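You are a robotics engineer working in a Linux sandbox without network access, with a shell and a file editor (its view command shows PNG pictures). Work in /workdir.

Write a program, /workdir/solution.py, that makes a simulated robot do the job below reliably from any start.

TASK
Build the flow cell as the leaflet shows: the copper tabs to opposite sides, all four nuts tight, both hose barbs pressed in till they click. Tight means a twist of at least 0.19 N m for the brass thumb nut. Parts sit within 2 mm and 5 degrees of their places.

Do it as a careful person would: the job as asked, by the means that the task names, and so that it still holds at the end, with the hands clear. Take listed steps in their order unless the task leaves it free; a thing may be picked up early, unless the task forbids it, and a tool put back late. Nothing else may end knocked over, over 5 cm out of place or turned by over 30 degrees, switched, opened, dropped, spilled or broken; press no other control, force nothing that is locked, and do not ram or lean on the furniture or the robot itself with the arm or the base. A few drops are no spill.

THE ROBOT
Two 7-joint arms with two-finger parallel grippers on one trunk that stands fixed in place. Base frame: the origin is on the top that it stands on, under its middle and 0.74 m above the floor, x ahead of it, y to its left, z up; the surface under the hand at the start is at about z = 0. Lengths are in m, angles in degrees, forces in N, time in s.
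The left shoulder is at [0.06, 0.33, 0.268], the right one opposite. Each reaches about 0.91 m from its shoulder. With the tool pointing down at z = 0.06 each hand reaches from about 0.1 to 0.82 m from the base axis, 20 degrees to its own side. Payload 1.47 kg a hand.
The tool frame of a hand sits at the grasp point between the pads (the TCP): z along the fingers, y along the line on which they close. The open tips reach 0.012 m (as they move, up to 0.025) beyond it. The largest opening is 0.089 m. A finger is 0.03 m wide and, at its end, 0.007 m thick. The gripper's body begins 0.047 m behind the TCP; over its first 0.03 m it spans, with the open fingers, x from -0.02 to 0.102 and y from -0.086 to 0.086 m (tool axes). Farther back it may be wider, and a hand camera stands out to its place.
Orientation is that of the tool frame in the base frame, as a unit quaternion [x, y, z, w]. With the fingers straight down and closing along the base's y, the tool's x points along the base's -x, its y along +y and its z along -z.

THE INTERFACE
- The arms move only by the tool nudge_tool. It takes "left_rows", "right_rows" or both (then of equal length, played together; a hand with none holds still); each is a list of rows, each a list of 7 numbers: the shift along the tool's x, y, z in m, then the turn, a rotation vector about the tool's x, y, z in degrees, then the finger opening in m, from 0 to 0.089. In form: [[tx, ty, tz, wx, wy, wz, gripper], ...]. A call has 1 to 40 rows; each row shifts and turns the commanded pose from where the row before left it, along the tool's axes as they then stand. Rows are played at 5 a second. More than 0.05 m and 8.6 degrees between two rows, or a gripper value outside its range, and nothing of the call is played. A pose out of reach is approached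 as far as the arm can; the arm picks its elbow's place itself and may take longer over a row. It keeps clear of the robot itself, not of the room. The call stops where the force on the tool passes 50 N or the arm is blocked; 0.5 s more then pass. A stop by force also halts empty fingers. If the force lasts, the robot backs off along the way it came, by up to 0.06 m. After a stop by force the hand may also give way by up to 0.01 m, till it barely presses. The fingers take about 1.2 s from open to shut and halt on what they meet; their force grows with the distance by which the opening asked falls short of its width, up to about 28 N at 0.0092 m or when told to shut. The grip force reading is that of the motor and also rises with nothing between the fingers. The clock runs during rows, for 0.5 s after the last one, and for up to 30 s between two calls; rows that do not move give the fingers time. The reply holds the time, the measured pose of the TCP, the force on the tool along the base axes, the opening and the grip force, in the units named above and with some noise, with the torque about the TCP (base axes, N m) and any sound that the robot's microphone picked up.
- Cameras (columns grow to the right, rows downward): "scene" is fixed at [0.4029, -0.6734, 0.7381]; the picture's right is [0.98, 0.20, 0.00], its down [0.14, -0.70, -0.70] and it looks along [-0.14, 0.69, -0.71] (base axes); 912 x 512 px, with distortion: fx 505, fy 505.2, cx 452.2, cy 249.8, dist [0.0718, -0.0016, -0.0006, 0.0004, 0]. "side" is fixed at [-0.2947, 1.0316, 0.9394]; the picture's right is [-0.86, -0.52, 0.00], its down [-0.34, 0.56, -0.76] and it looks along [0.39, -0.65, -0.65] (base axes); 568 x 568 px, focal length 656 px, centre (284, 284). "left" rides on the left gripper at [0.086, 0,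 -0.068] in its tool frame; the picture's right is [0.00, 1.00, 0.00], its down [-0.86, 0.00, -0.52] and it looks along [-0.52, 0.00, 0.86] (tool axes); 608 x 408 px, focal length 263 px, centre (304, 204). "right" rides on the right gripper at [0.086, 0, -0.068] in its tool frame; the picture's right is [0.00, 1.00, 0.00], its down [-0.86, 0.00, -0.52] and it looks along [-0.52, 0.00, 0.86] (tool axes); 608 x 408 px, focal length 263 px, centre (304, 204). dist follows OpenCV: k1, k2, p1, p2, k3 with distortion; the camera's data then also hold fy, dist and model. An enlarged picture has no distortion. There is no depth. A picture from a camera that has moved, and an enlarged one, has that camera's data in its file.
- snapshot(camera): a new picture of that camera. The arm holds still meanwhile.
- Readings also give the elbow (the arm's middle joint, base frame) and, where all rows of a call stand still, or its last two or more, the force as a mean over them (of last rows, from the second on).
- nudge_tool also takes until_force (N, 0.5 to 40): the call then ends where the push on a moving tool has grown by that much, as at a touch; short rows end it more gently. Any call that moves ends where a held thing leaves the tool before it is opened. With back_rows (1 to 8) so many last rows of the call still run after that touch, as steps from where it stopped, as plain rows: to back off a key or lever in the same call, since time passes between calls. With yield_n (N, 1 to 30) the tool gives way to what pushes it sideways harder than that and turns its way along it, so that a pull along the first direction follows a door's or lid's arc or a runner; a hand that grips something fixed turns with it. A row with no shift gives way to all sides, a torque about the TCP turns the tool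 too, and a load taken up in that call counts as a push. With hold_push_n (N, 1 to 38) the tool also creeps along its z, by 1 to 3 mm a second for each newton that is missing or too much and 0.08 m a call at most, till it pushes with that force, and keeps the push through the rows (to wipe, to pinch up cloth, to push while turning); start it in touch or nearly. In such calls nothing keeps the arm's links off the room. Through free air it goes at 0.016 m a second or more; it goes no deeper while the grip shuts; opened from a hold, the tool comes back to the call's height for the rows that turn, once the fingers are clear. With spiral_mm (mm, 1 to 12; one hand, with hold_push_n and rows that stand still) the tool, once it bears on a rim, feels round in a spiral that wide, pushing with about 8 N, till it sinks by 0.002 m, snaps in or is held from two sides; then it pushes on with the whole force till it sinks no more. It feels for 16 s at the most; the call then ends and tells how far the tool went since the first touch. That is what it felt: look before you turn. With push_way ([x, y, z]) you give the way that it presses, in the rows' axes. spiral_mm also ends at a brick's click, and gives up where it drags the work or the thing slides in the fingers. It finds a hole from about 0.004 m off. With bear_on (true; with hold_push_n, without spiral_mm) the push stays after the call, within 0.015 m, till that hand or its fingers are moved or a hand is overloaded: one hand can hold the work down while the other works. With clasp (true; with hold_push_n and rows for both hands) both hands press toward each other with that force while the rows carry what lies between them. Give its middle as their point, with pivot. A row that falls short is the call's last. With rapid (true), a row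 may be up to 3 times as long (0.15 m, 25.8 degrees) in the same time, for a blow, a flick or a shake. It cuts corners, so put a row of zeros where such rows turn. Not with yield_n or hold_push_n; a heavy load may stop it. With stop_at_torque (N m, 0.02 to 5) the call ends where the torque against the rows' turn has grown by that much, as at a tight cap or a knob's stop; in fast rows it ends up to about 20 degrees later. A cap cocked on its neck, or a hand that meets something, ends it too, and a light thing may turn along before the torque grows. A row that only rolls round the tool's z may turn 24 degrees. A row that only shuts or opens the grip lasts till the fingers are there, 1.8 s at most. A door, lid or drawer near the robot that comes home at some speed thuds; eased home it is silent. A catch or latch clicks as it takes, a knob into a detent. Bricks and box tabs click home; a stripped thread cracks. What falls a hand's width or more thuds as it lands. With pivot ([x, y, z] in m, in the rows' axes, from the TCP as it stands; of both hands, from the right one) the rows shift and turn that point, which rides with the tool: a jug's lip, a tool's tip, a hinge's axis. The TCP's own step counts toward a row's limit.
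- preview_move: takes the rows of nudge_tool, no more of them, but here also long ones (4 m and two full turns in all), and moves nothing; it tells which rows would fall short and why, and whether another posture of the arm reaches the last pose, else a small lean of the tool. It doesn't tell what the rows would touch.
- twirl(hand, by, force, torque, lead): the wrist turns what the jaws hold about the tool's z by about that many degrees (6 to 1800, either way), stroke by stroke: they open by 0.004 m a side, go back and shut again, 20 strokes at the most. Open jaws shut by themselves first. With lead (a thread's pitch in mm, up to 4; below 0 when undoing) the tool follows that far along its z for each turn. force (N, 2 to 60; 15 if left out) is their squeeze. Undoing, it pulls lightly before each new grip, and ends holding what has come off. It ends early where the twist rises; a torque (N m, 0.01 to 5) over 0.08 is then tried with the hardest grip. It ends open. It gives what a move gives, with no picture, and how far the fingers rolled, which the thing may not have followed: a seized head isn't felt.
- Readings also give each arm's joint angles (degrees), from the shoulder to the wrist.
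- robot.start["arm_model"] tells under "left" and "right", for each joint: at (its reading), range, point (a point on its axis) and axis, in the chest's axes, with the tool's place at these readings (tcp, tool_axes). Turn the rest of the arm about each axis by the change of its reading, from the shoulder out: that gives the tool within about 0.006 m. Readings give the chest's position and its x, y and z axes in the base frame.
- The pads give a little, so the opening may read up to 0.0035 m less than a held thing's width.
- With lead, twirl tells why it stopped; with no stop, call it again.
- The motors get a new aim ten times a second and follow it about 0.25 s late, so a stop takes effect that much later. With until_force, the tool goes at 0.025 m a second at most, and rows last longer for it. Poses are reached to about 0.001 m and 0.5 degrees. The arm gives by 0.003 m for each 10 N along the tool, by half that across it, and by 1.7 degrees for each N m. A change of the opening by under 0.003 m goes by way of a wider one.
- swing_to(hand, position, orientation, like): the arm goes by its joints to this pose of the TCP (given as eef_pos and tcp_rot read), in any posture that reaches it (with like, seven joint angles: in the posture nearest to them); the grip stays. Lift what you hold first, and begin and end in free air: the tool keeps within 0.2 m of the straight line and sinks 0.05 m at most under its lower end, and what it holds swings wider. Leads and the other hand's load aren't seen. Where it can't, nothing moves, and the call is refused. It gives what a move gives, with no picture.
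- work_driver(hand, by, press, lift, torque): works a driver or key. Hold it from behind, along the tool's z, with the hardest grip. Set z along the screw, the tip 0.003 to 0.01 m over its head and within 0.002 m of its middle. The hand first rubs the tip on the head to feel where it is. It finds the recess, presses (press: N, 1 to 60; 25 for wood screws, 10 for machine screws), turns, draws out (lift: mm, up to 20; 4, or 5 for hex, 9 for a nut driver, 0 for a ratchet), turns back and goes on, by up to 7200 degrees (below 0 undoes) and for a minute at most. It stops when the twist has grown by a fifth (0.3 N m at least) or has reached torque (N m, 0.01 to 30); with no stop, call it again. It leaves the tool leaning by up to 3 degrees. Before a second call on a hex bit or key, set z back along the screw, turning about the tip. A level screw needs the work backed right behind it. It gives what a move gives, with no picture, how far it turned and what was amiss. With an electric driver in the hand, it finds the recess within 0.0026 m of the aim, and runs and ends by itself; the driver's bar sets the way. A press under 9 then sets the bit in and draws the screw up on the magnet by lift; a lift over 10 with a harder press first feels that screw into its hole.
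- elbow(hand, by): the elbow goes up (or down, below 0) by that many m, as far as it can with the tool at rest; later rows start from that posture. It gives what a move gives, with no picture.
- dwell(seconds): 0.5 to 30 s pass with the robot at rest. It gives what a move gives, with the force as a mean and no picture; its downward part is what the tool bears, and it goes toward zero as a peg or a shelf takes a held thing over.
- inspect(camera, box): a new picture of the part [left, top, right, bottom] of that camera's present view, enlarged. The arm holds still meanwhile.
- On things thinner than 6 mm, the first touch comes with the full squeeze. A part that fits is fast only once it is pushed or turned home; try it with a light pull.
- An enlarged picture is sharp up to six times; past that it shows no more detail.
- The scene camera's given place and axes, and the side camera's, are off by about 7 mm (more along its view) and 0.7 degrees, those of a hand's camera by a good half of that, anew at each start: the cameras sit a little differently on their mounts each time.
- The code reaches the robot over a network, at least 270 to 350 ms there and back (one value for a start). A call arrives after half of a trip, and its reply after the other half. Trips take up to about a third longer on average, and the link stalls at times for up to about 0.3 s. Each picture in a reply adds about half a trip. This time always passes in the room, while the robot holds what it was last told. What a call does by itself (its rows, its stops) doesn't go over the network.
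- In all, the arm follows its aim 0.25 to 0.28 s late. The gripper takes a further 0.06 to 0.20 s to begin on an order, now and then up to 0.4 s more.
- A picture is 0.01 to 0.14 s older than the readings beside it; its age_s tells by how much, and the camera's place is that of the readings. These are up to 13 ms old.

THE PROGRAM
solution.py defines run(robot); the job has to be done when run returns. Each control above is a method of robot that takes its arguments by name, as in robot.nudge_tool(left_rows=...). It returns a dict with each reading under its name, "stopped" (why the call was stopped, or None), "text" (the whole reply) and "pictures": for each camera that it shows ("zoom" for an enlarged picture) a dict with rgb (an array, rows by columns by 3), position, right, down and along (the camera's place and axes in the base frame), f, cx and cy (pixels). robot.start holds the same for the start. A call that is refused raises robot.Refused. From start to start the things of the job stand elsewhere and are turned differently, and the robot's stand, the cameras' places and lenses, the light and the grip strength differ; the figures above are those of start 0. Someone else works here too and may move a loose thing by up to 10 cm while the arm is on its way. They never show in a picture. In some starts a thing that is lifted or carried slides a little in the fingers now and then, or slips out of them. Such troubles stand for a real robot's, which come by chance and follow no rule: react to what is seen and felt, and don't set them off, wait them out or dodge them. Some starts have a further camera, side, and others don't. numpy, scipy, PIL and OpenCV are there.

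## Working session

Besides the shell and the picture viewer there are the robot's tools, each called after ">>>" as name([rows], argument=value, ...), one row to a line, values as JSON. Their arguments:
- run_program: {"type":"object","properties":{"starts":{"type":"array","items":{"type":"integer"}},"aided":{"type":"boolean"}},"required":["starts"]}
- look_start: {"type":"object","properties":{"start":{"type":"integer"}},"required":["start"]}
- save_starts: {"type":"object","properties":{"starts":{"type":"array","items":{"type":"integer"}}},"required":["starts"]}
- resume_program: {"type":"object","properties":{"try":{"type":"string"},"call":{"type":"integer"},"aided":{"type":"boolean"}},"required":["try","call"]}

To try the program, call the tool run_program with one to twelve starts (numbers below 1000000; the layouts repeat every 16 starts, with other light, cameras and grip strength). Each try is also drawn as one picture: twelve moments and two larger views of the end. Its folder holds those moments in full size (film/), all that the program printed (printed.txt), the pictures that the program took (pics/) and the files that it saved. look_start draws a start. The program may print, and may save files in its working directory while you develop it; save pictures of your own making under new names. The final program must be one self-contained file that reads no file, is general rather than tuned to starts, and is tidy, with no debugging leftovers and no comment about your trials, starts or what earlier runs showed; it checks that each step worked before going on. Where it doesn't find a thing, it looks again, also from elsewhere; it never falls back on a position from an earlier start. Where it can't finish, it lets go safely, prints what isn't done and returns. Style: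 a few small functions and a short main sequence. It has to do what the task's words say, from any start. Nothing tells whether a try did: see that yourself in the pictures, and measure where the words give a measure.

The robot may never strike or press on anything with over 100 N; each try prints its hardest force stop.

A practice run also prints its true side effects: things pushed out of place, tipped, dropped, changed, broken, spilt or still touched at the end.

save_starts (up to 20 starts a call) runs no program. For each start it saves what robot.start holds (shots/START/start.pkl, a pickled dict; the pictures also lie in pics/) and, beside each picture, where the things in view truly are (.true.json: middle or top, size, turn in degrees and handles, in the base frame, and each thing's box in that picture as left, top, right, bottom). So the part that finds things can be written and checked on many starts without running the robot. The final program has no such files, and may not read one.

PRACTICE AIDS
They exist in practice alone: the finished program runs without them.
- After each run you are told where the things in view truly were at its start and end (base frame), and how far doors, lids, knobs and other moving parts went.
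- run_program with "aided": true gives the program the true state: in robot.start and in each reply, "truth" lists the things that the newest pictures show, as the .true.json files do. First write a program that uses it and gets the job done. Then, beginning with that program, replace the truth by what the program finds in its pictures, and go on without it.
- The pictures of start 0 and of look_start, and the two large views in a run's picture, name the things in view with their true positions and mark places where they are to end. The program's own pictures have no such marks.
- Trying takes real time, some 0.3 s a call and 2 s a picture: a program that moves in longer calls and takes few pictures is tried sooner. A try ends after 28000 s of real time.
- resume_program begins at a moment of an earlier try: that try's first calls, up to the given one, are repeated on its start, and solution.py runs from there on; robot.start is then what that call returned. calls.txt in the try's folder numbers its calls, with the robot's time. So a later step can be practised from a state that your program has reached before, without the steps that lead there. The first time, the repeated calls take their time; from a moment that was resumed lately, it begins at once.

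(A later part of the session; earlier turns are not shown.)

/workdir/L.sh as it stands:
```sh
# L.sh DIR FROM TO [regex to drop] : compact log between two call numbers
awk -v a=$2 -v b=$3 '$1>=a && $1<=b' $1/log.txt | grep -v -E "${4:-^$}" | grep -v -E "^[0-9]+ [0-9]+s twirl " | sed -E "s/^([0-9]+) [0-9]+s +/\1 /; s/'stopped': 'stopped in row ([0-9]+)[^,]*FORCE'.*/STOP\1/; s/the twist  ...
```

```bash
cd /workdir && cat > N.py <<'EOF'
import re, sys
# per nut: list of (torque, rolled, twist?) ; usage N.py dirs...
for d in sys.argv[1:]:
    nuts = []
    for line in open(f'runs/{d}/log.txt'):
        m = re.match(r"(\d+) \d+s +([lr]) twirl .*'torque': ([\d.]+)\} \((\S+) (\S+) (\S+) .*'fingers rolled': ([-\d.]+)", line)
        if m:
            p = float(m[4]), float(m[5])
            n = next((n for n in nuts if abs(n[0][0]-p[0]) + abs(n[0][1]-p[1]) < 30), None)
            if n is None:
                n = (p, []); nuts.append(n)
            n[1].append(f"{'T' if float(m[3]) > .1 else 's'}{float(m[7]):.0f}{'!' if 'twist' in line else ('?' if 'stopped' in line else '')}")
    print(d)
    for p, l in nuts:
        print('   ', p, ' '.join(l))
EOF
python3 N.py $(ls runs | grep ^030)
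```

```text
030_start49
    (276.9, 332.2) s960 s900 s276! T63! T37!
    (342.9, 228.9) s1210 s841! T253! T17!
    (342.6, 332.1) s1010 s900 s234! T70? T17! T1!
    (277.1, 227.5) s920 s910 s259! T221! T17!
030_start50
    (276.9, 331.7) s950 s910 s327! T63! T47!
    (343.3, 227.7) s970 s900 s149! T133! T27!
    (342.9, 331.8) s1010 s900 s219! T70? T1! T21!
    (276.8, 227.5) s930 s900 s233! T122! T41!
030_start51
    (277.4, -68.4) s1030 s900 s183! T10!
    (343.1, -171.6) s1030 s900 s133! T64!
    (343.0, -67.6) s1030 s900 s208! T27!
    (277.4, -171.9) s950 s900 s233! T37!
030_start53
    (276.7, 231.7) s920 s910 s327! T74! T34!
    (343.4, 128.3) s1120 s900 s47! T224! T17!
    (342.6, 232.0) s1210 s900 s38! T87! T17!
    (277.2, 127.5) s1200 s851! T304! T21!
030_start54
    (226.8, 32.1) s1000 s900 s208! T17! T15!
    (293.3, -72.6) s1000 s900 s187! T133! T1!
    (292.0, 32.4) s980 s900 s285! T31! T2!
    (226.4, -71.3) s1210 s880 s2! T45! T1!
030_start56
    (276.6, 531.8) s1120 s900 s125! T310! T11!
    (342.7, 427.8) s990 s900 s149! T240! T27!
    (343.1, 531.8) s1210 s900 s17! T110! T47!
    (276.4, 428.3) s990 s900 s184! T94! T23!
030_start57
    (226.1, 381.1) s690 s900 s584! T750 T597 T521 T411 T545 T571 T528 T551 T427 T242! T751 T183! T581!
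    (294.5, 278.0) s1040 s890 s135! T573 T566! T565! T146!
    (292.8, 382.5) s1000 s900 s219! T176! T385 T509 T362! T406 T357!
    (228.4, 277.1) s970 s900 s208! T308! T448! T861 T361!
030_start59
    (277.1, 32.3) s1020 s900 s209! T27!
    (343.3, -71.8) s1000 s930 s134! T37!
    (342.8, 32.5) s980 s900 s234! T21!
    (277.5, -72.1) s1030 s900 s171! T47!
030_start60
    (276.1, 32.0) s990 s900 s233! T10!
    (342.4, -72.3) s1000 s930 s149! T47!
    (342.4, 32.5) s980 s900 s259! T37!
    (276.6, -71.8) s1210 s910 s11! T31!
030_start61
    (277.3, 31.3) s1040 s900 s184! T2! T16!
    (343.5, -71.3) s990 s940 s125! T153! T2!
    (342.5, 32.5) s1160 s900 s85! T47! T1!
    (277.9, -72.0) s1210 s860! T47! T1!
030_start62
    (276.9, 432.4) s1210 s920 s48! T253! T11!
    (342.2, 328.1) s1010 s900 s140! T143! T47!
    (342.7, 432.1) s1200 s900 s87! T112? T1! T22!
    (276.7, 328.3) s960 s900 s234! T80? T2! T27!
030_start63
    (276.7, 531.7) s1120 s900 s136! T223! T11!
    (342.5, 428.0) s990 s900 s149! T181! T1!
    (343.2, 532.2) s1210 s900 s38! T153! T1!
    (277.0, 428.0) s990 s900 s208! T117! T1!
```

```bash
cd /workdir && W=220 sh L.sh runs/030_start57 1040 1150 'inspect|snapshot|preview' | head -90; ls runs/030_start57 | grep -v -E "^d[0-9]|^k[0-9]"
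```

```text
1040 r nudge 2 (305.2 -116.2 76.6 y6.9 t15.0) F [ 0.4 0.2 -0.6] w25.7/21 
1042 r nudge 16 (228.1 278.9 147.3 y-44.0 t15.3) F [-0.2 -0.3 -0.8] w25.7/22 J [73 31 -3 91 19 54 104] 
1043 mark (260.2 329.8 63.1 y91.0 t0.0) 0.849
1043 cell nut (-52.2 32.0 111.6 y-0.1 t0.8) 0.883 world (229.1 277.0 111.6 y90.9 t0.8) moved 0.996
1044 r nudge 3 {uf6} (228.2 278.5 136.3 y-44.1 t15.2) F [0. 0. 0.6] w25.7/22 
1045 mark (260.5 329.8 63.2 y91.0 t0.0) 0.866
1045 cell nut (-52.4 32.3 100.6 y-0.0 t0.6) 0.909 world (229.1 276.8 100.6 y91.0 t0.6) moved 0.319
1046 r nudge 2 (228.0 278.7 133.2 y-44.1 t15.2) F [ 0.3 -0.3 0.7] w25.7/22 
1047 r nudge 9 {uf8} (226.8 278.7 125.4 y-44.1 t15.2) F [-1.4 0. 1.1] w25.7/22 J [73 32 -3 92 20 51 103] 
1047 entry (-52.2 33.7 89.7 y-0.0 t0.0)
1048 r nudge 6 {uf5} (226.8 278.7 125.4 y-44.1 t15.3) F [-1.5 -0.5 0.5] w25.7/22 J [73 32 -3 92 20 51 103] {STOP3
1048 seated (-52.4 33.3 89.7 y-0.0 t0.1) False
1049 r nudge 2 (227.8 278.7 125.3 y-44.1 t15.3) F [0.1 0.2 0.2] w32.0/0 
1050 r nudge 4 (230.3 276.6 138.9 y-44.1 t15.3) F [ 0.3 -0.5 1.2] w32.0/0 
1051 r nudge 2 (230.2 276.7 179.2 y-44.1 t15.4) F [ 0.3 -0.3 0.2] w32.0/0 
1052 mark (260.4 329.8 62.6 y91.0 t0.0) 0.852
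1052 cell nut (-52.4 33.6 88.2 y-0.0 t0.0) 0.800 world (227.8 276.8 88.2 y91.0 t0.0) moved 0.524
1052 excess -0.358
1054 r nudge 34 (239.3 -719.4 351.8 y-65.3 t0.1) F [ 0. -0.5 -0.6] w32.0/0 J [38 -57 -60 102 -49 107 42] 
1056 l nudge 23 (225.3 381.8 150.4 y-89.0 t0.2) F [-0.4 -0.5 -0.1] w36.3/0 J [-15 -68 -2 176 -2 73 -104] 
1057 mark (260.7 328.9 63.1 y90.9 t0.0) 0.896
1057 cell nut (52.4 33.2 87.9 y0.0 t0.0) 0.833 world (226.7 380.7 87.9 y90.9 t0.0) moved 0.738
1058 l nudge 8 {uf4} (226.7 380.5 126.1 y-89.0 t0.2) F [0.1 0.9 0. ] w36.3/0 J [-15 -66 -3 179 -3 67 -104] 
1059 l nudge 7 {uf4} (226.5 381.1 121.7 y-88.9 t0.2) F [ 0.7 -0.4 -0.3] w36.3/0 J [-15 -66 -3 180 -3 66 -104] 
1060 l twirl 0 {'torque': 0.08} (226.1 381.1 119.2 y-120.1 t0.5) F [-0.5 -0.6 0.2] w38.7/0 {'fingers rolled': 690.0, 'strokes': 8} 
1061 l nudge 2 {uf4} (227.2 381.7 119.2 y-120.1 t0.5) F [0. 0.1 0.8] w36.2/0 
1062 l twirl 0 {'torque': 0.08} (226.6 381.2 115.5 y-120.9 t0.8) F [-0.1 -0.3 -0.5] w39.1/0 {'fingers rolled': 900.0, 'strokes': 6} 
1063 l nudge 3 {uf4} (226.2 381.1 116.4 y-120.9 t0.3) F [-0.3 -0.1 0.1] w36.0/0 
1064 l twirl 0 {'torque': 0.08} (226.8 381.0 114.5 y58.4 t0.6) F [-0.1 0.3 0.1] w39.5/0 {'stopped': 'TWIST', 'fingers rolled': 584.0, 'strokes': 6} 
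1065 l nudge 3 (226.7 380.9 123.8 y58.4 t0.6) F [0.1 0.7 0.5] w35.4/0 
1066 l nudge 2 (226.8 381.3 149.6 y58.4 t0.6) F [ 0.6 -0.2 -1.1] w35.4/0 
1068 l nudge 12 (241.5 719.1 349.0 y64.9 t0.1) F [0.4 0.3 0.5] w35.4/0 J [-38 -10 -24 107 -4 82 4] 
1070 r nudge 33 (295.4 276.1 149.5 y30.9 t0.3) F [ 0. 0.4 -0.1] w35.4/0 J [79 41 -15 72 11 68 32] 
1071 mark (259.9 330.1 64.1 y91.1 t0.0) 0.839
1071 cell nut (-52.5 -33.2 89.2 y0.0 t0.0) 0.855 world (294.1 278.3 89.2 y91.1 t0.0) moved 0.566
1072 r nudge 8 {uf4} (293.8 277.2 125.0 y30.7 t0.3) F [-0.2 -0.7 0.1] w35.4/0 J [79 42 -15 74 11 65 32] 
1073 r nudge 6 {uf4} (294.1 278.6 120.8 y30.7 t0.3) F [ 0.6 -0.1 -0.6] w35.4/0 J [79 43 -15 74 11 65 32] 
1074 r twirl 0 {'torque': 0.08} (294.5 278.0 119.3 y-110.0 t0.8) F [ 0.6 0.3 -0.3] w38.8/0 {'fingers rolled': 1040.0, 'strokes': 7} 
1075 r nudge 3 {uf4} (294.2 278.0 118.2 y-110.0 t0.1) F [-0.6 0. 0.5] w35.8/0 
1076 r twirl 0 {'torque': 0.08} (294.5 278.7 115.1 y-100.2 t0.7) F [ 0.4 -0.7 -0.7] w39.0/0 {'fingers rolled': 890.0, 'strokes': 6} 
1077 r nudge 2 {uf4} (294.1 277.7 115.3 y-100.2 t0.2) F [-0.5 -0.2 0.5] w35.9/0 
1078 r twirl 0 {'torque': 0.08} (294.3 278.1 114.6 y3.7 t0.3) F [0. 0.6 0.2] w39.5/0 {'stopped': 'TWIST', 'fingers rolled': 135.0, 'strokes': 3} 
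1079 r nudge 3 (294.6 278.3 124.9 y3.7 t0.4) F [-0.2 0.3 -0.2] w35.7/0 
1080 r nudge 2 (294.5 278.5 150.0 y3.7 t0.4) F [-0.9 0.3 -0.3] w35.7/0 
1082 r nudge 33 (242.6 -719.4 347.3 y-64.8 t0.3) F [ 0.8 0.2 -0.3] w35.7/0 J [26 -40 -64 105 -36 94 30] 
1084 l nudge 23 (291.5 383.2 151.0 y-89.1 t0.1) F [-0.1 0.2 -0.6] w35.4/0 J [5 -47 -19 166 -16 60 -89] 
1085 mark (260.3 328.8 63.3 y90.8 t0.0) 0.924
1085 cell nut (52.4 -33.2 88.2 y0.0 t0.0) 0.833 world (292.7 381.6 88.2 y90.8 t0.0) moved 0.439
1086 l nudge 8 {uf4} (292.1 382.5 125.7 y-89.0 t0.1) F [-0.4 -0.2 0. ] w35.4/0 J [5 -44 -20 169 -17 54 -89] 
1087 l nudge 6 {uf4} (291.9 381.6 119.9 y-89.1 t0.1) F [-0.1 -0.3 0.2] w35.4/0 J [5 -43 -20 170 -17 52 -89] 
1088 l twirl 0 {'torque': 0.08} (292.8 382.5 117.9 y170.2 t0.6) F [-0.3 -0.4 -1. ] w38.2/0 {'fingers rolled': 1000.0, 'strokes': 7} 
1089 l nudge 2 {uf4} (292.9 382.4 117.8 y170.2 t0.1) F [ 0.1 0.4 -0.3] w35.6/0 
1090 l twirl 0 {'torque': 0.08} (292.4 382.1 115.4 y170.0 t0.7) F [ 0.3 0.3 -0.6] w38.3/0 {'fingers rolled': 900.0, 'strokes': 6} 
1091 l nudge 2 {uf4} (292.5 382.1 115.3 y170.0 t0.2) F [-0.5 0. 0. ] w35.8/0 
1092 l twirl 0 {'torque': 0.08} (292.6 382.7 114.3 y-14.4 t0.6) F [0.6 0.5 0.8] w38.5/0 {'stopped': 'TWIST', 'fingers rolled': 219.0, 'strokes': 4} 
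1093 l nudge 3 (292.4 382.5 124.6 y-14.4 t0.6) F [-0.2 0.4 0.8] w35.8/0 
1094 l nudge 2 (292.0 382.5 149.7 y-14.4 t0.6) F [0. 0.5 0.6] w35.8/0 
1096 l nudge 13 (228.0 276.2 150.9 y-89.2 t0.2) F [0.5 0.3 0.3] w35.8/0 J [25 -67 -7 175 -7 72 -65] 
1097 mark (260.6 329.1 62.8 y90.9 t0.0) 0.891
1097 cell nut (-52.4 33.1 88.9 y0.0 t0.0) 0.889 world (228.3 276.2 88.9 y90.9 t0.0) moved 0.353
1098 l nudge 8 {uf4} (227.4 275.9 125.5 y-89.1 t0.2) F [-0.3 -0.1 0. ] w35.8/0 J [24 -66 -8 179 -8 67 -65] 
1099 l nudge 6 {uf4} (228.6 276.0 120.3 y-89.2 t0.3) F [ 0.3 1.1 -0.8] w35.8/0 J [24 -65 -8 179 -8 66 -65] 
1100 l twirl 0 {'torque': 0.08} (228.4 277.1 118.2 y-159.5 t0.1) F [-0.9 -0.8 -0.1] w39.4/0 {'fingers rolled': 970.0, 'strokes': 6} 
1101 l nudge 2 {uf4} (227.8 275.8 118.1 y-159.5 t0.3) F [ 0.7 -0.1 1.3] w35.8/0 
1102 l twirl 0 {'torque': 0.08} (228.4 277.2 114.8 y-159.9 t0.3) F [ 0.4 -0.4 -0.5] w38.3/0 {'fingers rolled': 900.0, 'strokes': 6} 
1103 l nudge 3 {uf4} (228.9 276.3 115.6 y-159.9 t0.4) F [-0.3 -0.2 -0.1] w36.1/0 
1104 l twirl 0 {'torque': 0.08} (228.5 277.2 114.4 y27.7 t0.3) F [-0.5 -0.2 -0.5] w38.4/0 {'stopped': 'TWIST', 'fingers rolled': 208.0, 'strokes': 4} 
1105 l nudge 3 (228.7 277.2 124.6 y27.7 t0.4) F [-0.1 0.7 0.8] w35.5/0 
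1106 l nudge 2 (228.5 277.2 149.2 y27.7 t0.4) F [ 0. 0.2 -0.2] w35.5/0 
1108 l nudge 18 (226.1 381.0 144.6 y-89.1 t0.3) F [-0.9 0.5 -0.1] w35.5/0 J [11 -74 -30 175 -29 79 -80] 
1109 mark (260.6 328.8 63.4 y90.9 t0.0) 0.935
1109 cell nut (52.4 33.1 82.2 y0.0 t0.0) 0.870 world (226.6 380.7 82.2 y90.9 t0.0) moved 0.405
1110 l nudge 8 {uf4} (226.3 381.2 120.0 y-89.0 t0.3) F [ 0.1 -0.2 -0.9] w35.5/0 J [9 -73 -33 178 -32 74 -81] 
1111 l nudge 7 {uf4} (226.8 381.1 114.4 y-89.0 t0.3) F [ 0.7 -0.3 0.1] w35.5/0 J [9 -72 -33 179 -33 73 -81] 
1112 l twirl 0 {'torque': 0.26} (227.1 381.4 111.9 y-149.9 t0.2) F [-0.1 0. -0.2] w38.5/0 {'fingers rolled': 750.0, 'strokes': 7} 
1113 l nudge 5 {uf4} (226.5 380.6 115.0 y-150.0 t0.2) F [-0.2 -0.4 0.3] w35.6/0 J [42 -105 -58 174 -60 108 -114] 
1114 l twirl 0 {'torque': 0.26} (226.3 380.9 113.7 y-145.9 t0.6) F [0.1 0.5 0.6] w39.8/0 {'fingers rolled': 597.0, 'strokes': 7} 
1115 l nudge 3 {uf4} (226.3 381.4 114.5 y-146.0 t0.2) F [ 0.6 -0.5 0.4] w35.4/0 
1116 l twirl 0 {'torque': 0.26} (226.7 380.7 112.9 y-131.3 t0.1) F [-0.7 -0.1 -0.1] w38.6/0 {'fingers rolled': 521.0, 'strokes': 7} 
1117 l nudge 3 {uf4} (226.5 380.6 115.4 y-131.3 t0.1) F [ 0. 0.1 -0.4] w36.0/0 
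1118 l twirl 0 {'torque': 0.26} (226.4 382.2 113.1 y-67.3 t0.4) F [-0.3 1.1 0.5] w38.3/0 {'fingers rolled': 411.0, 'strokes': 9} 
1119 l nudge 4 {uf4} (226.1 380.4 115.3 y-67.3 t0.1) F [ 0.1 -1.2 -0.4] w36.0/0 
1120 l twirl 0 {'torque': 0.26} (226.6 381.3 113.7 y-41.6 t0.4) F [ 0.4 -0.3 0.2] w38.5/0 {'fingers rolled': 545.0, 'strokes': 8} 
1120 TROUBLE turning a nut it does not go down
1121 l nudge 5 (226.3 381.3 144.6 y-41.6 t0.4) F [ 0. 0.5 -0.3] w35.6/0 J [-6 -69 -13 176 -12 73 -48] 
1122 l nudge 2 (226.3 382.1 174.4 y-41.6 t0.5) F [ 0. -0.5 0.1] w35.6/0 
1123 l elbow 0 {'by': 0.2} (226.2 382.0 174.3 y-41.6 t0.4) F [ 0.1 -0.1 -0.4] w35.6/0 {'left hand out of reach, approached as far as the arm can': 'row 1'} 
1125 l nudge 7 (324.2 273.8 198.6 y-40.2 t10.9) F [ 0.4 0.8 -0.3] w88.9/0 J [-3 -32 17 148 4 72 -31] 
1128 l nudge 14 (324.6 381.3 197.2 y39.8 t10.9) F [ 0.4 0.1 -0.7] w88.9/0 J [-28 -31 12 148 10 72 18] 
1129 followed (260.6 328.8 0.0 y90.9 t0.0) [[(260.6 328.8 0.0 y90.9 t0.0) 0.450] [(260.7 329.2 0.0 y90.9 t0.0) 0.788] [(260.7 329.2 0.0 y90.9 t0.0) 0.788] [(260.7 329.2 0.0 y90.9 t0.0) 0.790] [(260.7 329.2 0.0 y90.9 t0.0
calls.txt
clock.txt
film.png
log.txt
printed.txt
solution.py
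```

```bash
cd /workdir && cat runs/030_start57/printed.txt | tail -20; grep -i -E "sound|crack|snap|thud|click" runs/030_start57/log.txt | cut -c1-260; grep -E "twirl" runs/030_start57/log.txt | sed -n 13,60p | cut -c1-260; cat runs/030_start57/clock.txt | head; tail -5 runs/030_start57/calls.txt | cut -c1-300; cat dbg.py
```

```text
uncovering the parts: it slipped out of the fingers
putting in the collector: it does not go down
putting in the gasket: it slipped out of the fingers
putting in the gasket: it has to be gripped anew
putting in the membrane: it slipped out of the fingers
putting in the membrane: it has to be gripped anew
putting in the washer: it has to be gripped anew
putting in the nut: it slipped out of the fingers
putting in the nut: it has to be gripped anew
putting in the nut: it has to be gripped anew
putting in the nut: the fingers missed it
turning a nut: it does not go down
The flow cell is built.
1292 4774s     l nudge 10 {'until_force': 8} (260.3 348.7 114.4 y65.6 t0.3) F [-0.6 -0.7 -0.1] w14.5/20 J [-2 -53 -4 177 -4 57 64] {'stopped': 'stopped in row 8 (left hand): FORCE', 'heard': 'snap', 'stopped in row 8 (left hand)': "the force on the tool change
1325 4851s     r nudge 9 {'until_force': 8} (260.0 311.7 116.0 y25.7 t0.3) F [-1.2  0.9  0. ] w13.9/22 J [43 61 57 64 -48 78 68] {'stopped': 'stopped in row 9 (right hand): FORCE', 'heard': 'snap', 'stopped in row 9 (right hand)': "the force on the tool change
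1112 2777s     l twirl 0 {'by': 1500, 'lead': 1, 'force': 15, 'torque': 0.26} (227.1 381.4 111.9 y-149.9 t0.2) F [-0.1  0.  -0.2] w38.5/0 J  {'fingers rolled': 750.0, 'strokes': 7} 
1114 2840s     l twirl 0 {'by': 1500, 'lead': 1, 'force': 15, 'torque': 0.26} (226.3 380.9 113.7 y-145.9 t0.6) F [0.1 0.5 0.6] w39.8/0 J  {'fingers rolled': 597.0, 'strokes': 7} 
1116 2903s     l twirl 0 {'by': 1500, 'lead': 1, 'force': 15, 'torque': 0.26} (226.7 380.7 112.9 y-131.3 t0.1) F [-0.7 -0.1 -0.1] w38.6/0 J  {'fingers rolled': 521.0, 'strokes': 7} 
1118 2986s     l twirl 0 {'by': 1500, 'lead': 1, 'force': 15, 'torque': 0.26} (226.4 382.2 113.1 y-67.3 t0.4) F [-0.3  1.1  0.5] w38.3/0 J  {'fingers rolled': 411.0, 'strokes': 9} 
1120 3062s     l twirl 0 {'by': 1500, 'lead': 1, 'force': 15, 'torque': 0.26} (226.6 381.3 113.7 y-41.6 t0.4) F [ 0.4 -0.3  0.2] w38.5/0 J  {'fingers rolled': 545.0, 'strokes': 8} 
1135 3160s     l twirl 0 {'by': 1500, 'lead': 1, 'force': 15, 'torque': 0.26} (226.5 382.1 113.0 y-76.8 t0.2) F [ 0.3 -0.7  0.8] w39.8/0 J  {'fingers rolled': 571.0, 'strokes': 8} 
1137 3235s     l twirl 0 {'by': 1500, 'lead': 1, 'force': 15, 'torque': 0.26} (226.8 381.8 112.6 y-109.0 t0.4) F [-1.  -0.3  0. ] w38.1/0 J  {'fingers rolled': 528.0, 'strokes': 9} 
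1139 3299s     l twirl 0 {'by': 1500, 'lead': 1, 'force': 15, 'torque': 0.26} (226.9 381.9 114.6 y-124.5 t0.3) F [ 0.3 -0.5  0.1] w38.8/0 J  {'fingers rolled': 551.0, 'strokes': 7} 
1141 3378s     l twirl 0 {'by': 1500, 'lead': 1, 'force': 15, 'torque': 0.26} (227.4 382.3 115.5 y37.0 t0.7) F [-0.4 -0.1 -0.5] w39.6/0 J  {'fingers rolled': 427.0, 'strokes': 8} 
1143 3419s     l twirl 0 {'by': 1500, 'lead': 1, 'force': 15, 'torque': 0.26} (226.7 381.1 113.3 y29.2 t0.3) F [ 0.2  0.5 -0.3] w38.4/0 J  {'stopped': 'the twist at the wrist rose to the torque asked for', 'fingers rolled': 242.0, 'strokes': 5} 
1153 3512s     r twirl 0 {'by': 1500, 'lead': 1, 'force': 15, 'torque': 0.26} (293.9 278.1 113.7 y136.7 t0.1) F [-0.2  0.3 -1.1] w38.4/0 J  {'fingers rolled': 573.0, 'strokes': 8} 
1155 3598s     r twirl 0 {'by': 1500, 'lead': 1, 'force': 15, 'torque': 0.26} (294.1 277.8 112.7 y153.5 t0.7) F [-0.2  0.   0. ] w38.4/0 J  {'stopped': 'the twist at the wrist rose to the torque asked for', 'fingers rolled': 566.0, 'strokes': 10} 
1165 3654s     l twirl 0 {'by': 1500, 'lead': 1, 'force': 15, 'torque': 0.26} (293.0 382.4 113.7 y28.8 t0.3) F [-0.6  0.1 -0.2] w39.5/0 J  {'stopped': 'the twist at the wrist rose to the torque asked for', 'fingers rolled': 176.0, 'strokes': 5} 
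1173 3726s     l twirl 0 {'by': 1500, 'lead': 1, 'force': 15, 'torque': 0.26} (228.9 277.2 114.4 y-10.6 t0.6) F [ 0.5 -1.1 -0.4] w38.6/0 J  {'stopped': 'the twist at the wrist rose to the torque asked for', 'fingers rolled': 308.0, 'strokes': 6} 
1181 3803s     l twirl 0 {'by': 1500, 'lead': 1, 'force': 15, 'torque': 0.26} (227.6 381.6 112.6 y-118.0 t0.2) F [0.4 0.3 0.7] w38.1/0 J  {'fingers rolled': 751.0, 'strokes': 6} 
1183 3852s     l twirl 0 {'by': 1500, 'lead': 1, 'force': 15, 'torque': 0.26} (226.8 381.3 113.7 y-12.1 t0.5) F [ 0.7  0.8 -0.7] w38.1/0 J  {'stopped': 'the twist at the wrist rose to the torque asked for', 'fingers rolled': 183.0, 'strokes': 5} 
1193 3940s     r twirl 0 {'by': 1500, 'lead': 1, 'force': 15, 'torque': 0.26} (294.6 278.2 114.5 y146.2 t0.5) F [-1.   0.2  0.3] w38.7/0 J  {'stopped': 'the twist at the wrist rose to the torque asked for', 'fingers rolled': 565.0, 'strokes': 7} 
1207 4040s     l twirl 0 {'by': 1500, 'lead': 1, 'force': 15, 'torque': 0.26} (293.0 382.6 113.8 y-100.7 t0.6) F [ 0.1  0.3 -0.4] w38.5/0 J  {'fingers rolled': 385.0, 'strokes': 9} 
1209 4116s     l twirl 0 {'by': 1500, 'lead': 1, 'force': 15, 'torque': 0.26} (292.4 381.7 116.1 y-136.2 t0.9) F [ 0.9 -1.  -0.5] w38.2/0 J  {'fingers rolled': 509.0, 'strokes': 9} 
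1211 4195s     l twirl 0 {'by': 1500, 'lead': 1, 'force': 15, 'torque': 0.26} (292.1 382.1 116.2 y-174.6 t0.1) F [ 1.  -0.5  0.6] w38.8/0 J  {'stopped': 'the twist at the wrist rose to the torque asked for', 'fingers rolled': 362.0, 'strokes': 10} 
1220 4278s     l twirl 0 {'by': 1500, 'lead': 1, 'force': 15, 'torque': 0.26} (227.9 277.4 114.6 y-103.0 t0.5) F [ 0.2 -0.3  0.6] w38.9/0 J  {'stopped': 'the twist at the wrist rose to the torque asked for', 'fingers rolled': 448.0, 'strokes': 9} 
1228 4358s     l twirl 0 {'by': 1500, 'lead': 1, 'force': 15, 'torque': 0.26} (226.7 381.0 112.9 y50.9 t0.5) F [ 0.  -0.7  0.7] w38.5/0 J  {'stopped': 'the twist at the wrist rose to the torque asked for', 'fingers rolled': 581.0, 'strokes': 7} 
1238 4405s     r twirl 0 {'by': 1500, 'lead': 1, 'force': 15, 'torque': 0.26} (294.0 277.9 115.3 y30.1 t0.3) F [ 0.3 -0.1 -0.6] w38.4/0 J  {'stopped': 'the twist at the wrist rose to the torque asked for', 'fingers rolled': 146.0, 'strokes': 3} 
1251 4500s     l twirl 0 {'by': 1500, 'lead': 1, 'force': 15, 'torque': 0.26} (293.1 383.0 113.7 y-110.5 t1.1) F [0.  0.2 0.1] w39.3/0 J  {'fingers rolled': 406.0, 'strokes': 8} 
1253 4575s     l twirl 0 {'by': 1500, 'lead': 1, 'force': 15, 'torque': 0.26} (292.7 382.1 116.0 y-27.0 t0.9) F [ 0.  -0.1  0.4] w38.9/0 J  {'stopped': 'the twist at the wrist rose to the torque asked for', 'fingers rolled': 357.0, 'strokes': 9} 
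1261 4658s     l twirl 0 {'by': 1500, 'lead': 1, 'force': 15, 'torque': 0.26} (227.9 277.3 112.5 y116.1 t0.4) F [ 0.1 -0.1  0. ] w39.6/0 J  {'fingers rolled': 861.0, 'strokes': 7} 
1263 4720s     l twirl 0 {'by': 1500, 'lead': 1, 'force': 15, 'torque': 0.26} (227.6 277.8 113.6 y-69.6 t0.2) F [-0.1 -0.6  0.1] w39.0/0 J  {'stopped': 'the twist at the wrist rose to the torque asked for', 'fingers rolled': 361.0, 'strokes': 7} 
1 preview_move 0.00 1797923776.14 0.46
2 nudge_tool 0.00 1797923776.65 0.46
3 preview_move 7.80 1797923784.36 0.47
4 nudge_tool 7.80 1797923786.47 0.48
5 nudge_tool 16.90 1797923794.83 0.49
6 snapshot 17.90 1797923796.83 0.49
7 preview_move 17.90 1797923798.39 0.51
8 nudge_tool 17.90 1797923798.87 0.51
9 snapshot 21.20 1797923801.33 0.51
10 preview_move 21.20 1797923803.06 0.53
1329 4856.4 s preview_move
1330 4858.0 s nudge_tool
1331 4859.7 s elbow
1332 4860.1 s preview_move
1333 4867.7 s nudge_tool
import time as _time, pickle as _pickle, base64 as _b64
np.set_printoptions(precision=1,suppress=True,linewidth=220)
_S={'n':0,'t':0,'k':0}
def _f(x):
    if isinstance(x,Pose): return '(%.1f %.1f %.1f y%.1f t%.1f)'%(*(x.p*1e3),x.yaw,x.tilt)
    if isinstance(x,(float,np.floating)): return '%.3f'%x
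    if isinstance(x,(list,tuple)): return '['+' '.join(map(_f,x))+']'
    return str(x)
def note(*a):
    with open('log.txt','a') as f: f.write('%d %.0fs '%(_S['n'],_S['t'])+' '.join(map(_f,a))+'\n')
def sketch(tag,view,things,covers=()):
    im=view.rgb.copy()
    for kind,pose in things:
        for u,v in view.project(pose.out(visible_edges(kind,pose,view,covers)[0]))+.5: im[int(v),int(u)]=(0,255,0)
    _S['k']+=1;cv2.imwrite('k%03d_%d_%s.jpg'%(_S['k'],_S['n'],tag.replace(' ','')),im[...,::-1])
def _plain(x):
    if isinstance(x,View): return ('V',cv2.imencode('.png',x.rgb)[1],_plain(x.told),_plain(x.lens.error),x.lens.tint,x.f,x.centre,_plain(x.fingers))
    if isinstance(x,Pose): return ('P',x.p,x.R)
    if isinstance(x,(list,tuple)): return [_plain(y) for y in x]
    return x
def dump(tag,**kw):
    _pickle.dump({k:_plain(v) for k,v in kw.items()},open('d%04d_%s.pkl'%(_S['n'],tag.replace(' ','')),'wb'))
def keep(name,state):
    _pickle.dump(state,open('state_%d_%s.pkl'%(_S['n'],name),'wb'))
class Logged:
    def __init__(s,r): s._r=r;s.start=r.start;s.Refused=r.Refused
    def __getattr__(s,name):
        def call(**kw):
            _S['n']+=1
            with open('clock.txt','a') as f: f.write('%d %s %.2f %.2f %.2f\n'%(_S['n'],name,_S['t'],_time.time(),_time.process_time()))
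            try: r=getattr(s._r,name)(**kw)
            except s._r.Refused as e: note('  REFUSED',name,str(e)[:300]);raise
            _S['t']=r.get('time',_S['t'])
            if r.get('truth') and name in('snapshot','inspect'):
                import json
                with open('truth.txt','a') as f: f.write(json.dumps([_S['n'],r['truth']])+'\n')
            if name in('snapshot','inspect','preview_move'): return r
            h=kw.get('hand') or ('left' if 'left_rows' in kw else 'right' if 'right_rows' in kw else _S.get('h','left'));_S['h']=h
            opts={k:v for k,v in kw.items() if k not in('left_rows','right_rows','hand','position','orientation','like')}
            extra={k:(str(v).replace('the force on the tool changed by as much as was asked','FORCE').split('; the commanded')[0] if k=='stopped' else v) for k,v in r.items() if not k.startswith(('left_','right_','chest')) and k not in('text','truth','pictures','time') and 'allow' not in k and v is not None}
            note('   ',h[0],name[:5],len(kw.get(h+'_rows',())),opts or '',Pose(r[h+'_eef_pos'],Rotation.from_quat(r[h+'_tcp_rot']).as_matrix()),'F',np.array(r[h+'_ft_force']),'w%.1f/%.0f'%(r[h+'_gripper_width']*1e3,r[h+'_gripper_force']),'J',np.round(r[h+'_joint angles']).astype(int).tolist() if name=='swing_to' or len(kw.get(h+'_rows',()))>4 else '',extra or '',r['text'][-500:] if name=='twirl' and 0 else '')
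            return r
        return call

def fixstart(robot):
    """After a resume robot.start is only a reply: add what the true start holds."""
    st=dict(robot.start);robot.start=st
    for h in('left','right'):
        r=robot._r.snapshot(camera=h);st['pictures']=dict(st.get('pictures') or {},**r['pictures'])
    if 'left_eef_pos' not in st: st.update({k:v for k,v in robot._r.dwell(seconds=.5).items() if k!='pictures'});_S['n']+=1
    st.setdefault('arm_model',{h:dict(point=[[.06,y,0]],range=[[-175.0, 175.0], [-116.0, 118.0], [-175.0, 175.0], [-3.0, 181.0], [-175.0, 175.0], [-95.0, 178.0], [-175.0, 175.0]]) for h,y in(('left',.33),('right',-.33))});_S['n']+=2
```

```bash
cd /workdir && for s in 49 50 51 53 54 56 57 59 60 61 62 63; do echo -n "$s: "; grep -oE " [lr] nudge .* w2[4-6]\.[0-9]/[0-9]+" runs/030_start$s/log.txt | sed -E 's/ ([lr]) .*\/([0-9]+)/\1\2/' | sort | uniq -c | sort -rn | head -4 | tr '\n' ' '; echo; done
```

```text
49:      16 r0       9 l27       8 r28       8 l28 
50:      21 r28      21 r0       8 l28       4 r27 
51:      14 r23      12 l0      11 r22       8 r0 
53:      29 r28      22 r0       4 l0       3 r27 
54:      17 r28      13 l0      12 r0       9 r26 
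56:      28 l0      24 l28       6 l27       5 l26 
57:      24 r22      16 l0      15 l22       9 l21 
59:      17 r28      16 r0      15 r27       8 l0 
60:      18 r28      18 l28      17 r0       7 r27 
61:      22 l27      16 r0       7 r28       3 l28 
62:      24 l0      17 l28      14 l27       2 l26 
63:      22 l28      20 l0      14 l27       4 l26 
```

View /workdir/runs/030_start57/film.png

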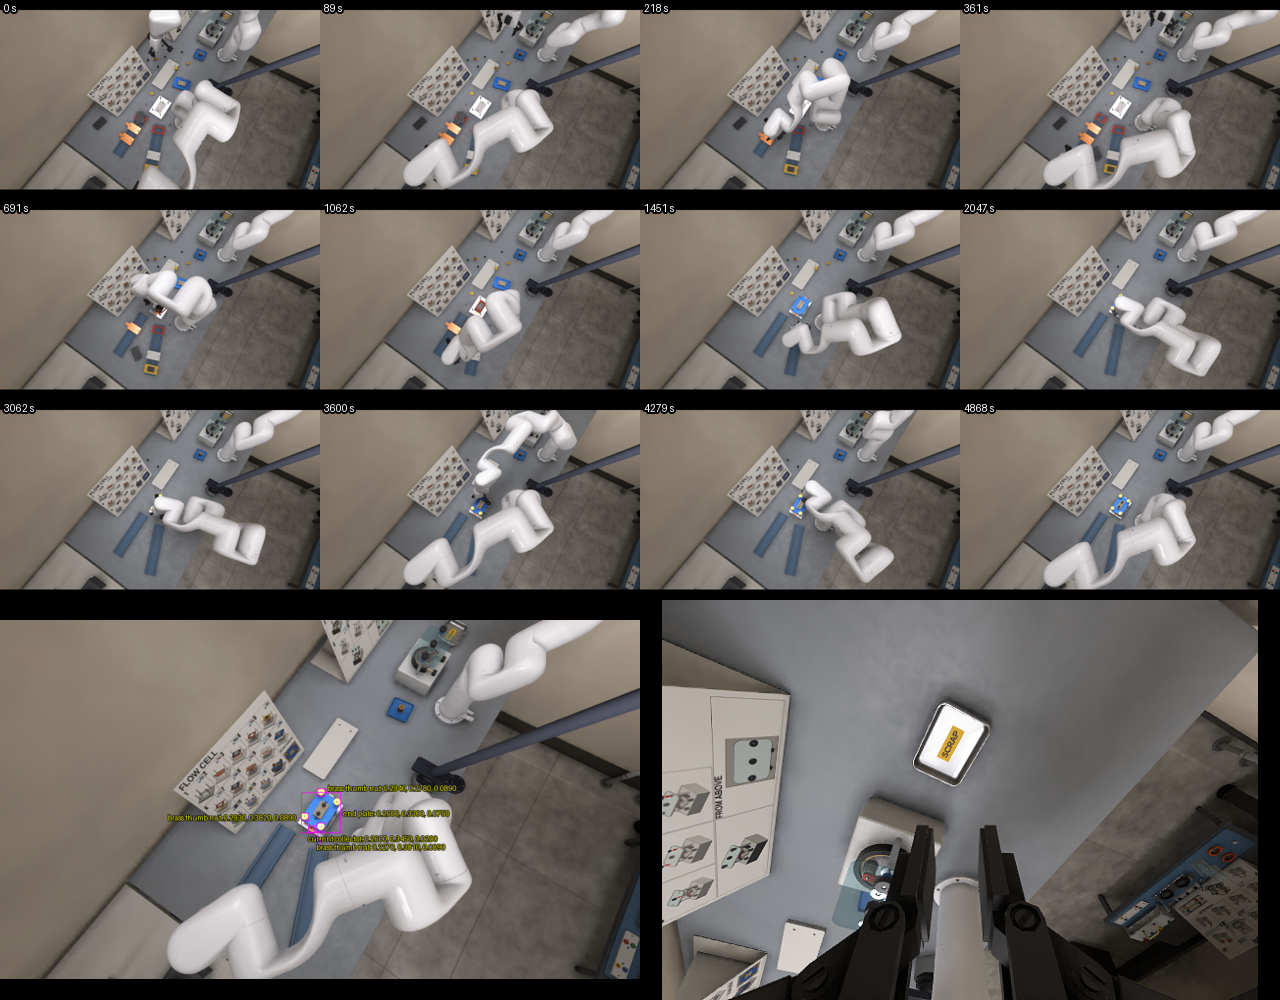

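```bash
cd /workdir && python3 N.py $(for d in $(ls runs | grep -E "^02[2-5]"); do [ -f runs/$d/log.txt ] && grep -q twirl runs/$d/log.txt && echo $d; done); for d in $(ls runs | grep -E "^0(2[2-9]|30)"); do [ -f runs/$d/log.txt ] && echo -n "$d:$(grep -oE " w[0-9.]+/[0-9]+" runs/$d/log.txt | sed -E 's/.*\///' | sort -n | tail -8 | head -1) "; done
```

```text
023_start0
    (277.0, 132.4) s1140 s900 s39! T179! T37! T17!
    (340.2, 36.6) s2! s1150 s865 s13! T223! T21! T37!
    (342.7, 131.4) s170! s1150 s777! T273! T1! T1!
    (277.0, 27.8) s1040 s900 s63! T118! T47! T17!
023_start2
    (276.9, 332.2) s1010 s655! T27! T1! T2!
    (343.2, 228.0) s1210 s439! s1! T32! T1!
    (343.4, 332.1) s1130 s440 s103! T42! T21!
    (264.5, 229.9) s1! s930 s600 s123! T48! T26!
023_start9
    (226.6, 382.3) s292! s930 s434! T2! T2!
    (293.1, 277.9) s930 s910 s327! T224! T21!
    (293.7, 382.7) s1210 s444! T21! T17!
    (227.3, 278.1) s970 s900 s315! T232! T2!
025_start23
    (277.2, 31.6) s1010 s900 s224! T53! T114! T17!
    (342.7, -72.9) s1030 s900 s133! T133! T36! T11!
    (342.8, 31.4) s980 s900 s270! T84? T37! T1! T22!
    (276.2, -72.6) s1000 s900 s170! T143! T64! T10!
025_start25
    (227.0, 381.9) s700 s890 s544! T33! T17!
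    (292.8, 278.5) s1060 s900 s83! T233! T1!
    (292.8, 381.9) s1000 s900 s208! T114! T1!
    (226.6, 277.8) s970 s900 s208! T63! T17!
025_start26
    (277.7, 231.3) s841 s1090 s191! T120! T47!
    (343.2, 128.1) s1000 s891 s173! T311! T2!
    (343.0, 232.0) s1210 s920 s27! T112? T17! T2!
    (276.4, 128.7) s990 s875 s214! T95! T41!
025_start29
    (276.7, 32.2) s1010 s900 s235! T465! T31!
    (342.5, -71.0) s1030 s900 s149! T133! T27!
    (343.6, 32.1) s1130 s900 s110! T100! T10!
    (276.8, -72.1) s1030 s940 s110! T264! T17!
025_start31
    (276.9, 531.7) s1210 s900 s38! T1!
    (343.0, 427.6) s1140 s900 s29! T47!
    (343.5, 532.6) s1210 s900 s11! T41!
    (277.1, 427.9) s1020 s900 s184! T48!
025_start4
    (226.6, 132.2) s1040 s900 s183! T203! T2!
    (293.5, 28.2) s1140 s900 s2! T47! T47!
    (292.8, 131.4) s1210 s890 s28! T112! T1!
    (227.2, 28.0) s1180 s900 s28! T47! T27!
022_start0:28 022_start11:28 022_start3:28 022_start5:28 023_start0:28 023_start15:29 023_start2:24 023_start4:28 023_start9:28 024_start0:28 024_start2:24 025_start17:28 025_start21:21 025_start22:28 025_start23:28 025_start24:0 025_start25:28 025_start26:22 025_start28:27 025_start29:28 025_start30:28 025_start31:26 025_start4:28 026_start32:24 026_start33:20 026_start34:22 026_start35:24 026_start36:28 026_start37:25 026_start38:28 026_start40:28 026_start41:25 026_start44:28 026_start45:28 026_start47:28 027_start33:20 027_start35:24 027_start37:25 027_start38:28 027_start41:25 027_start44:28 028_start9:0 029_start33:20 029_start38:28 029_start44:28 030_start49:28 030_start50:28 030_start51:23 030_start53:28 030_start54:28 030_start56:28 030_start57:22 030_start59:28 030_start60:28 030_start61:28 030_start62:28 030_start63:28 
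```

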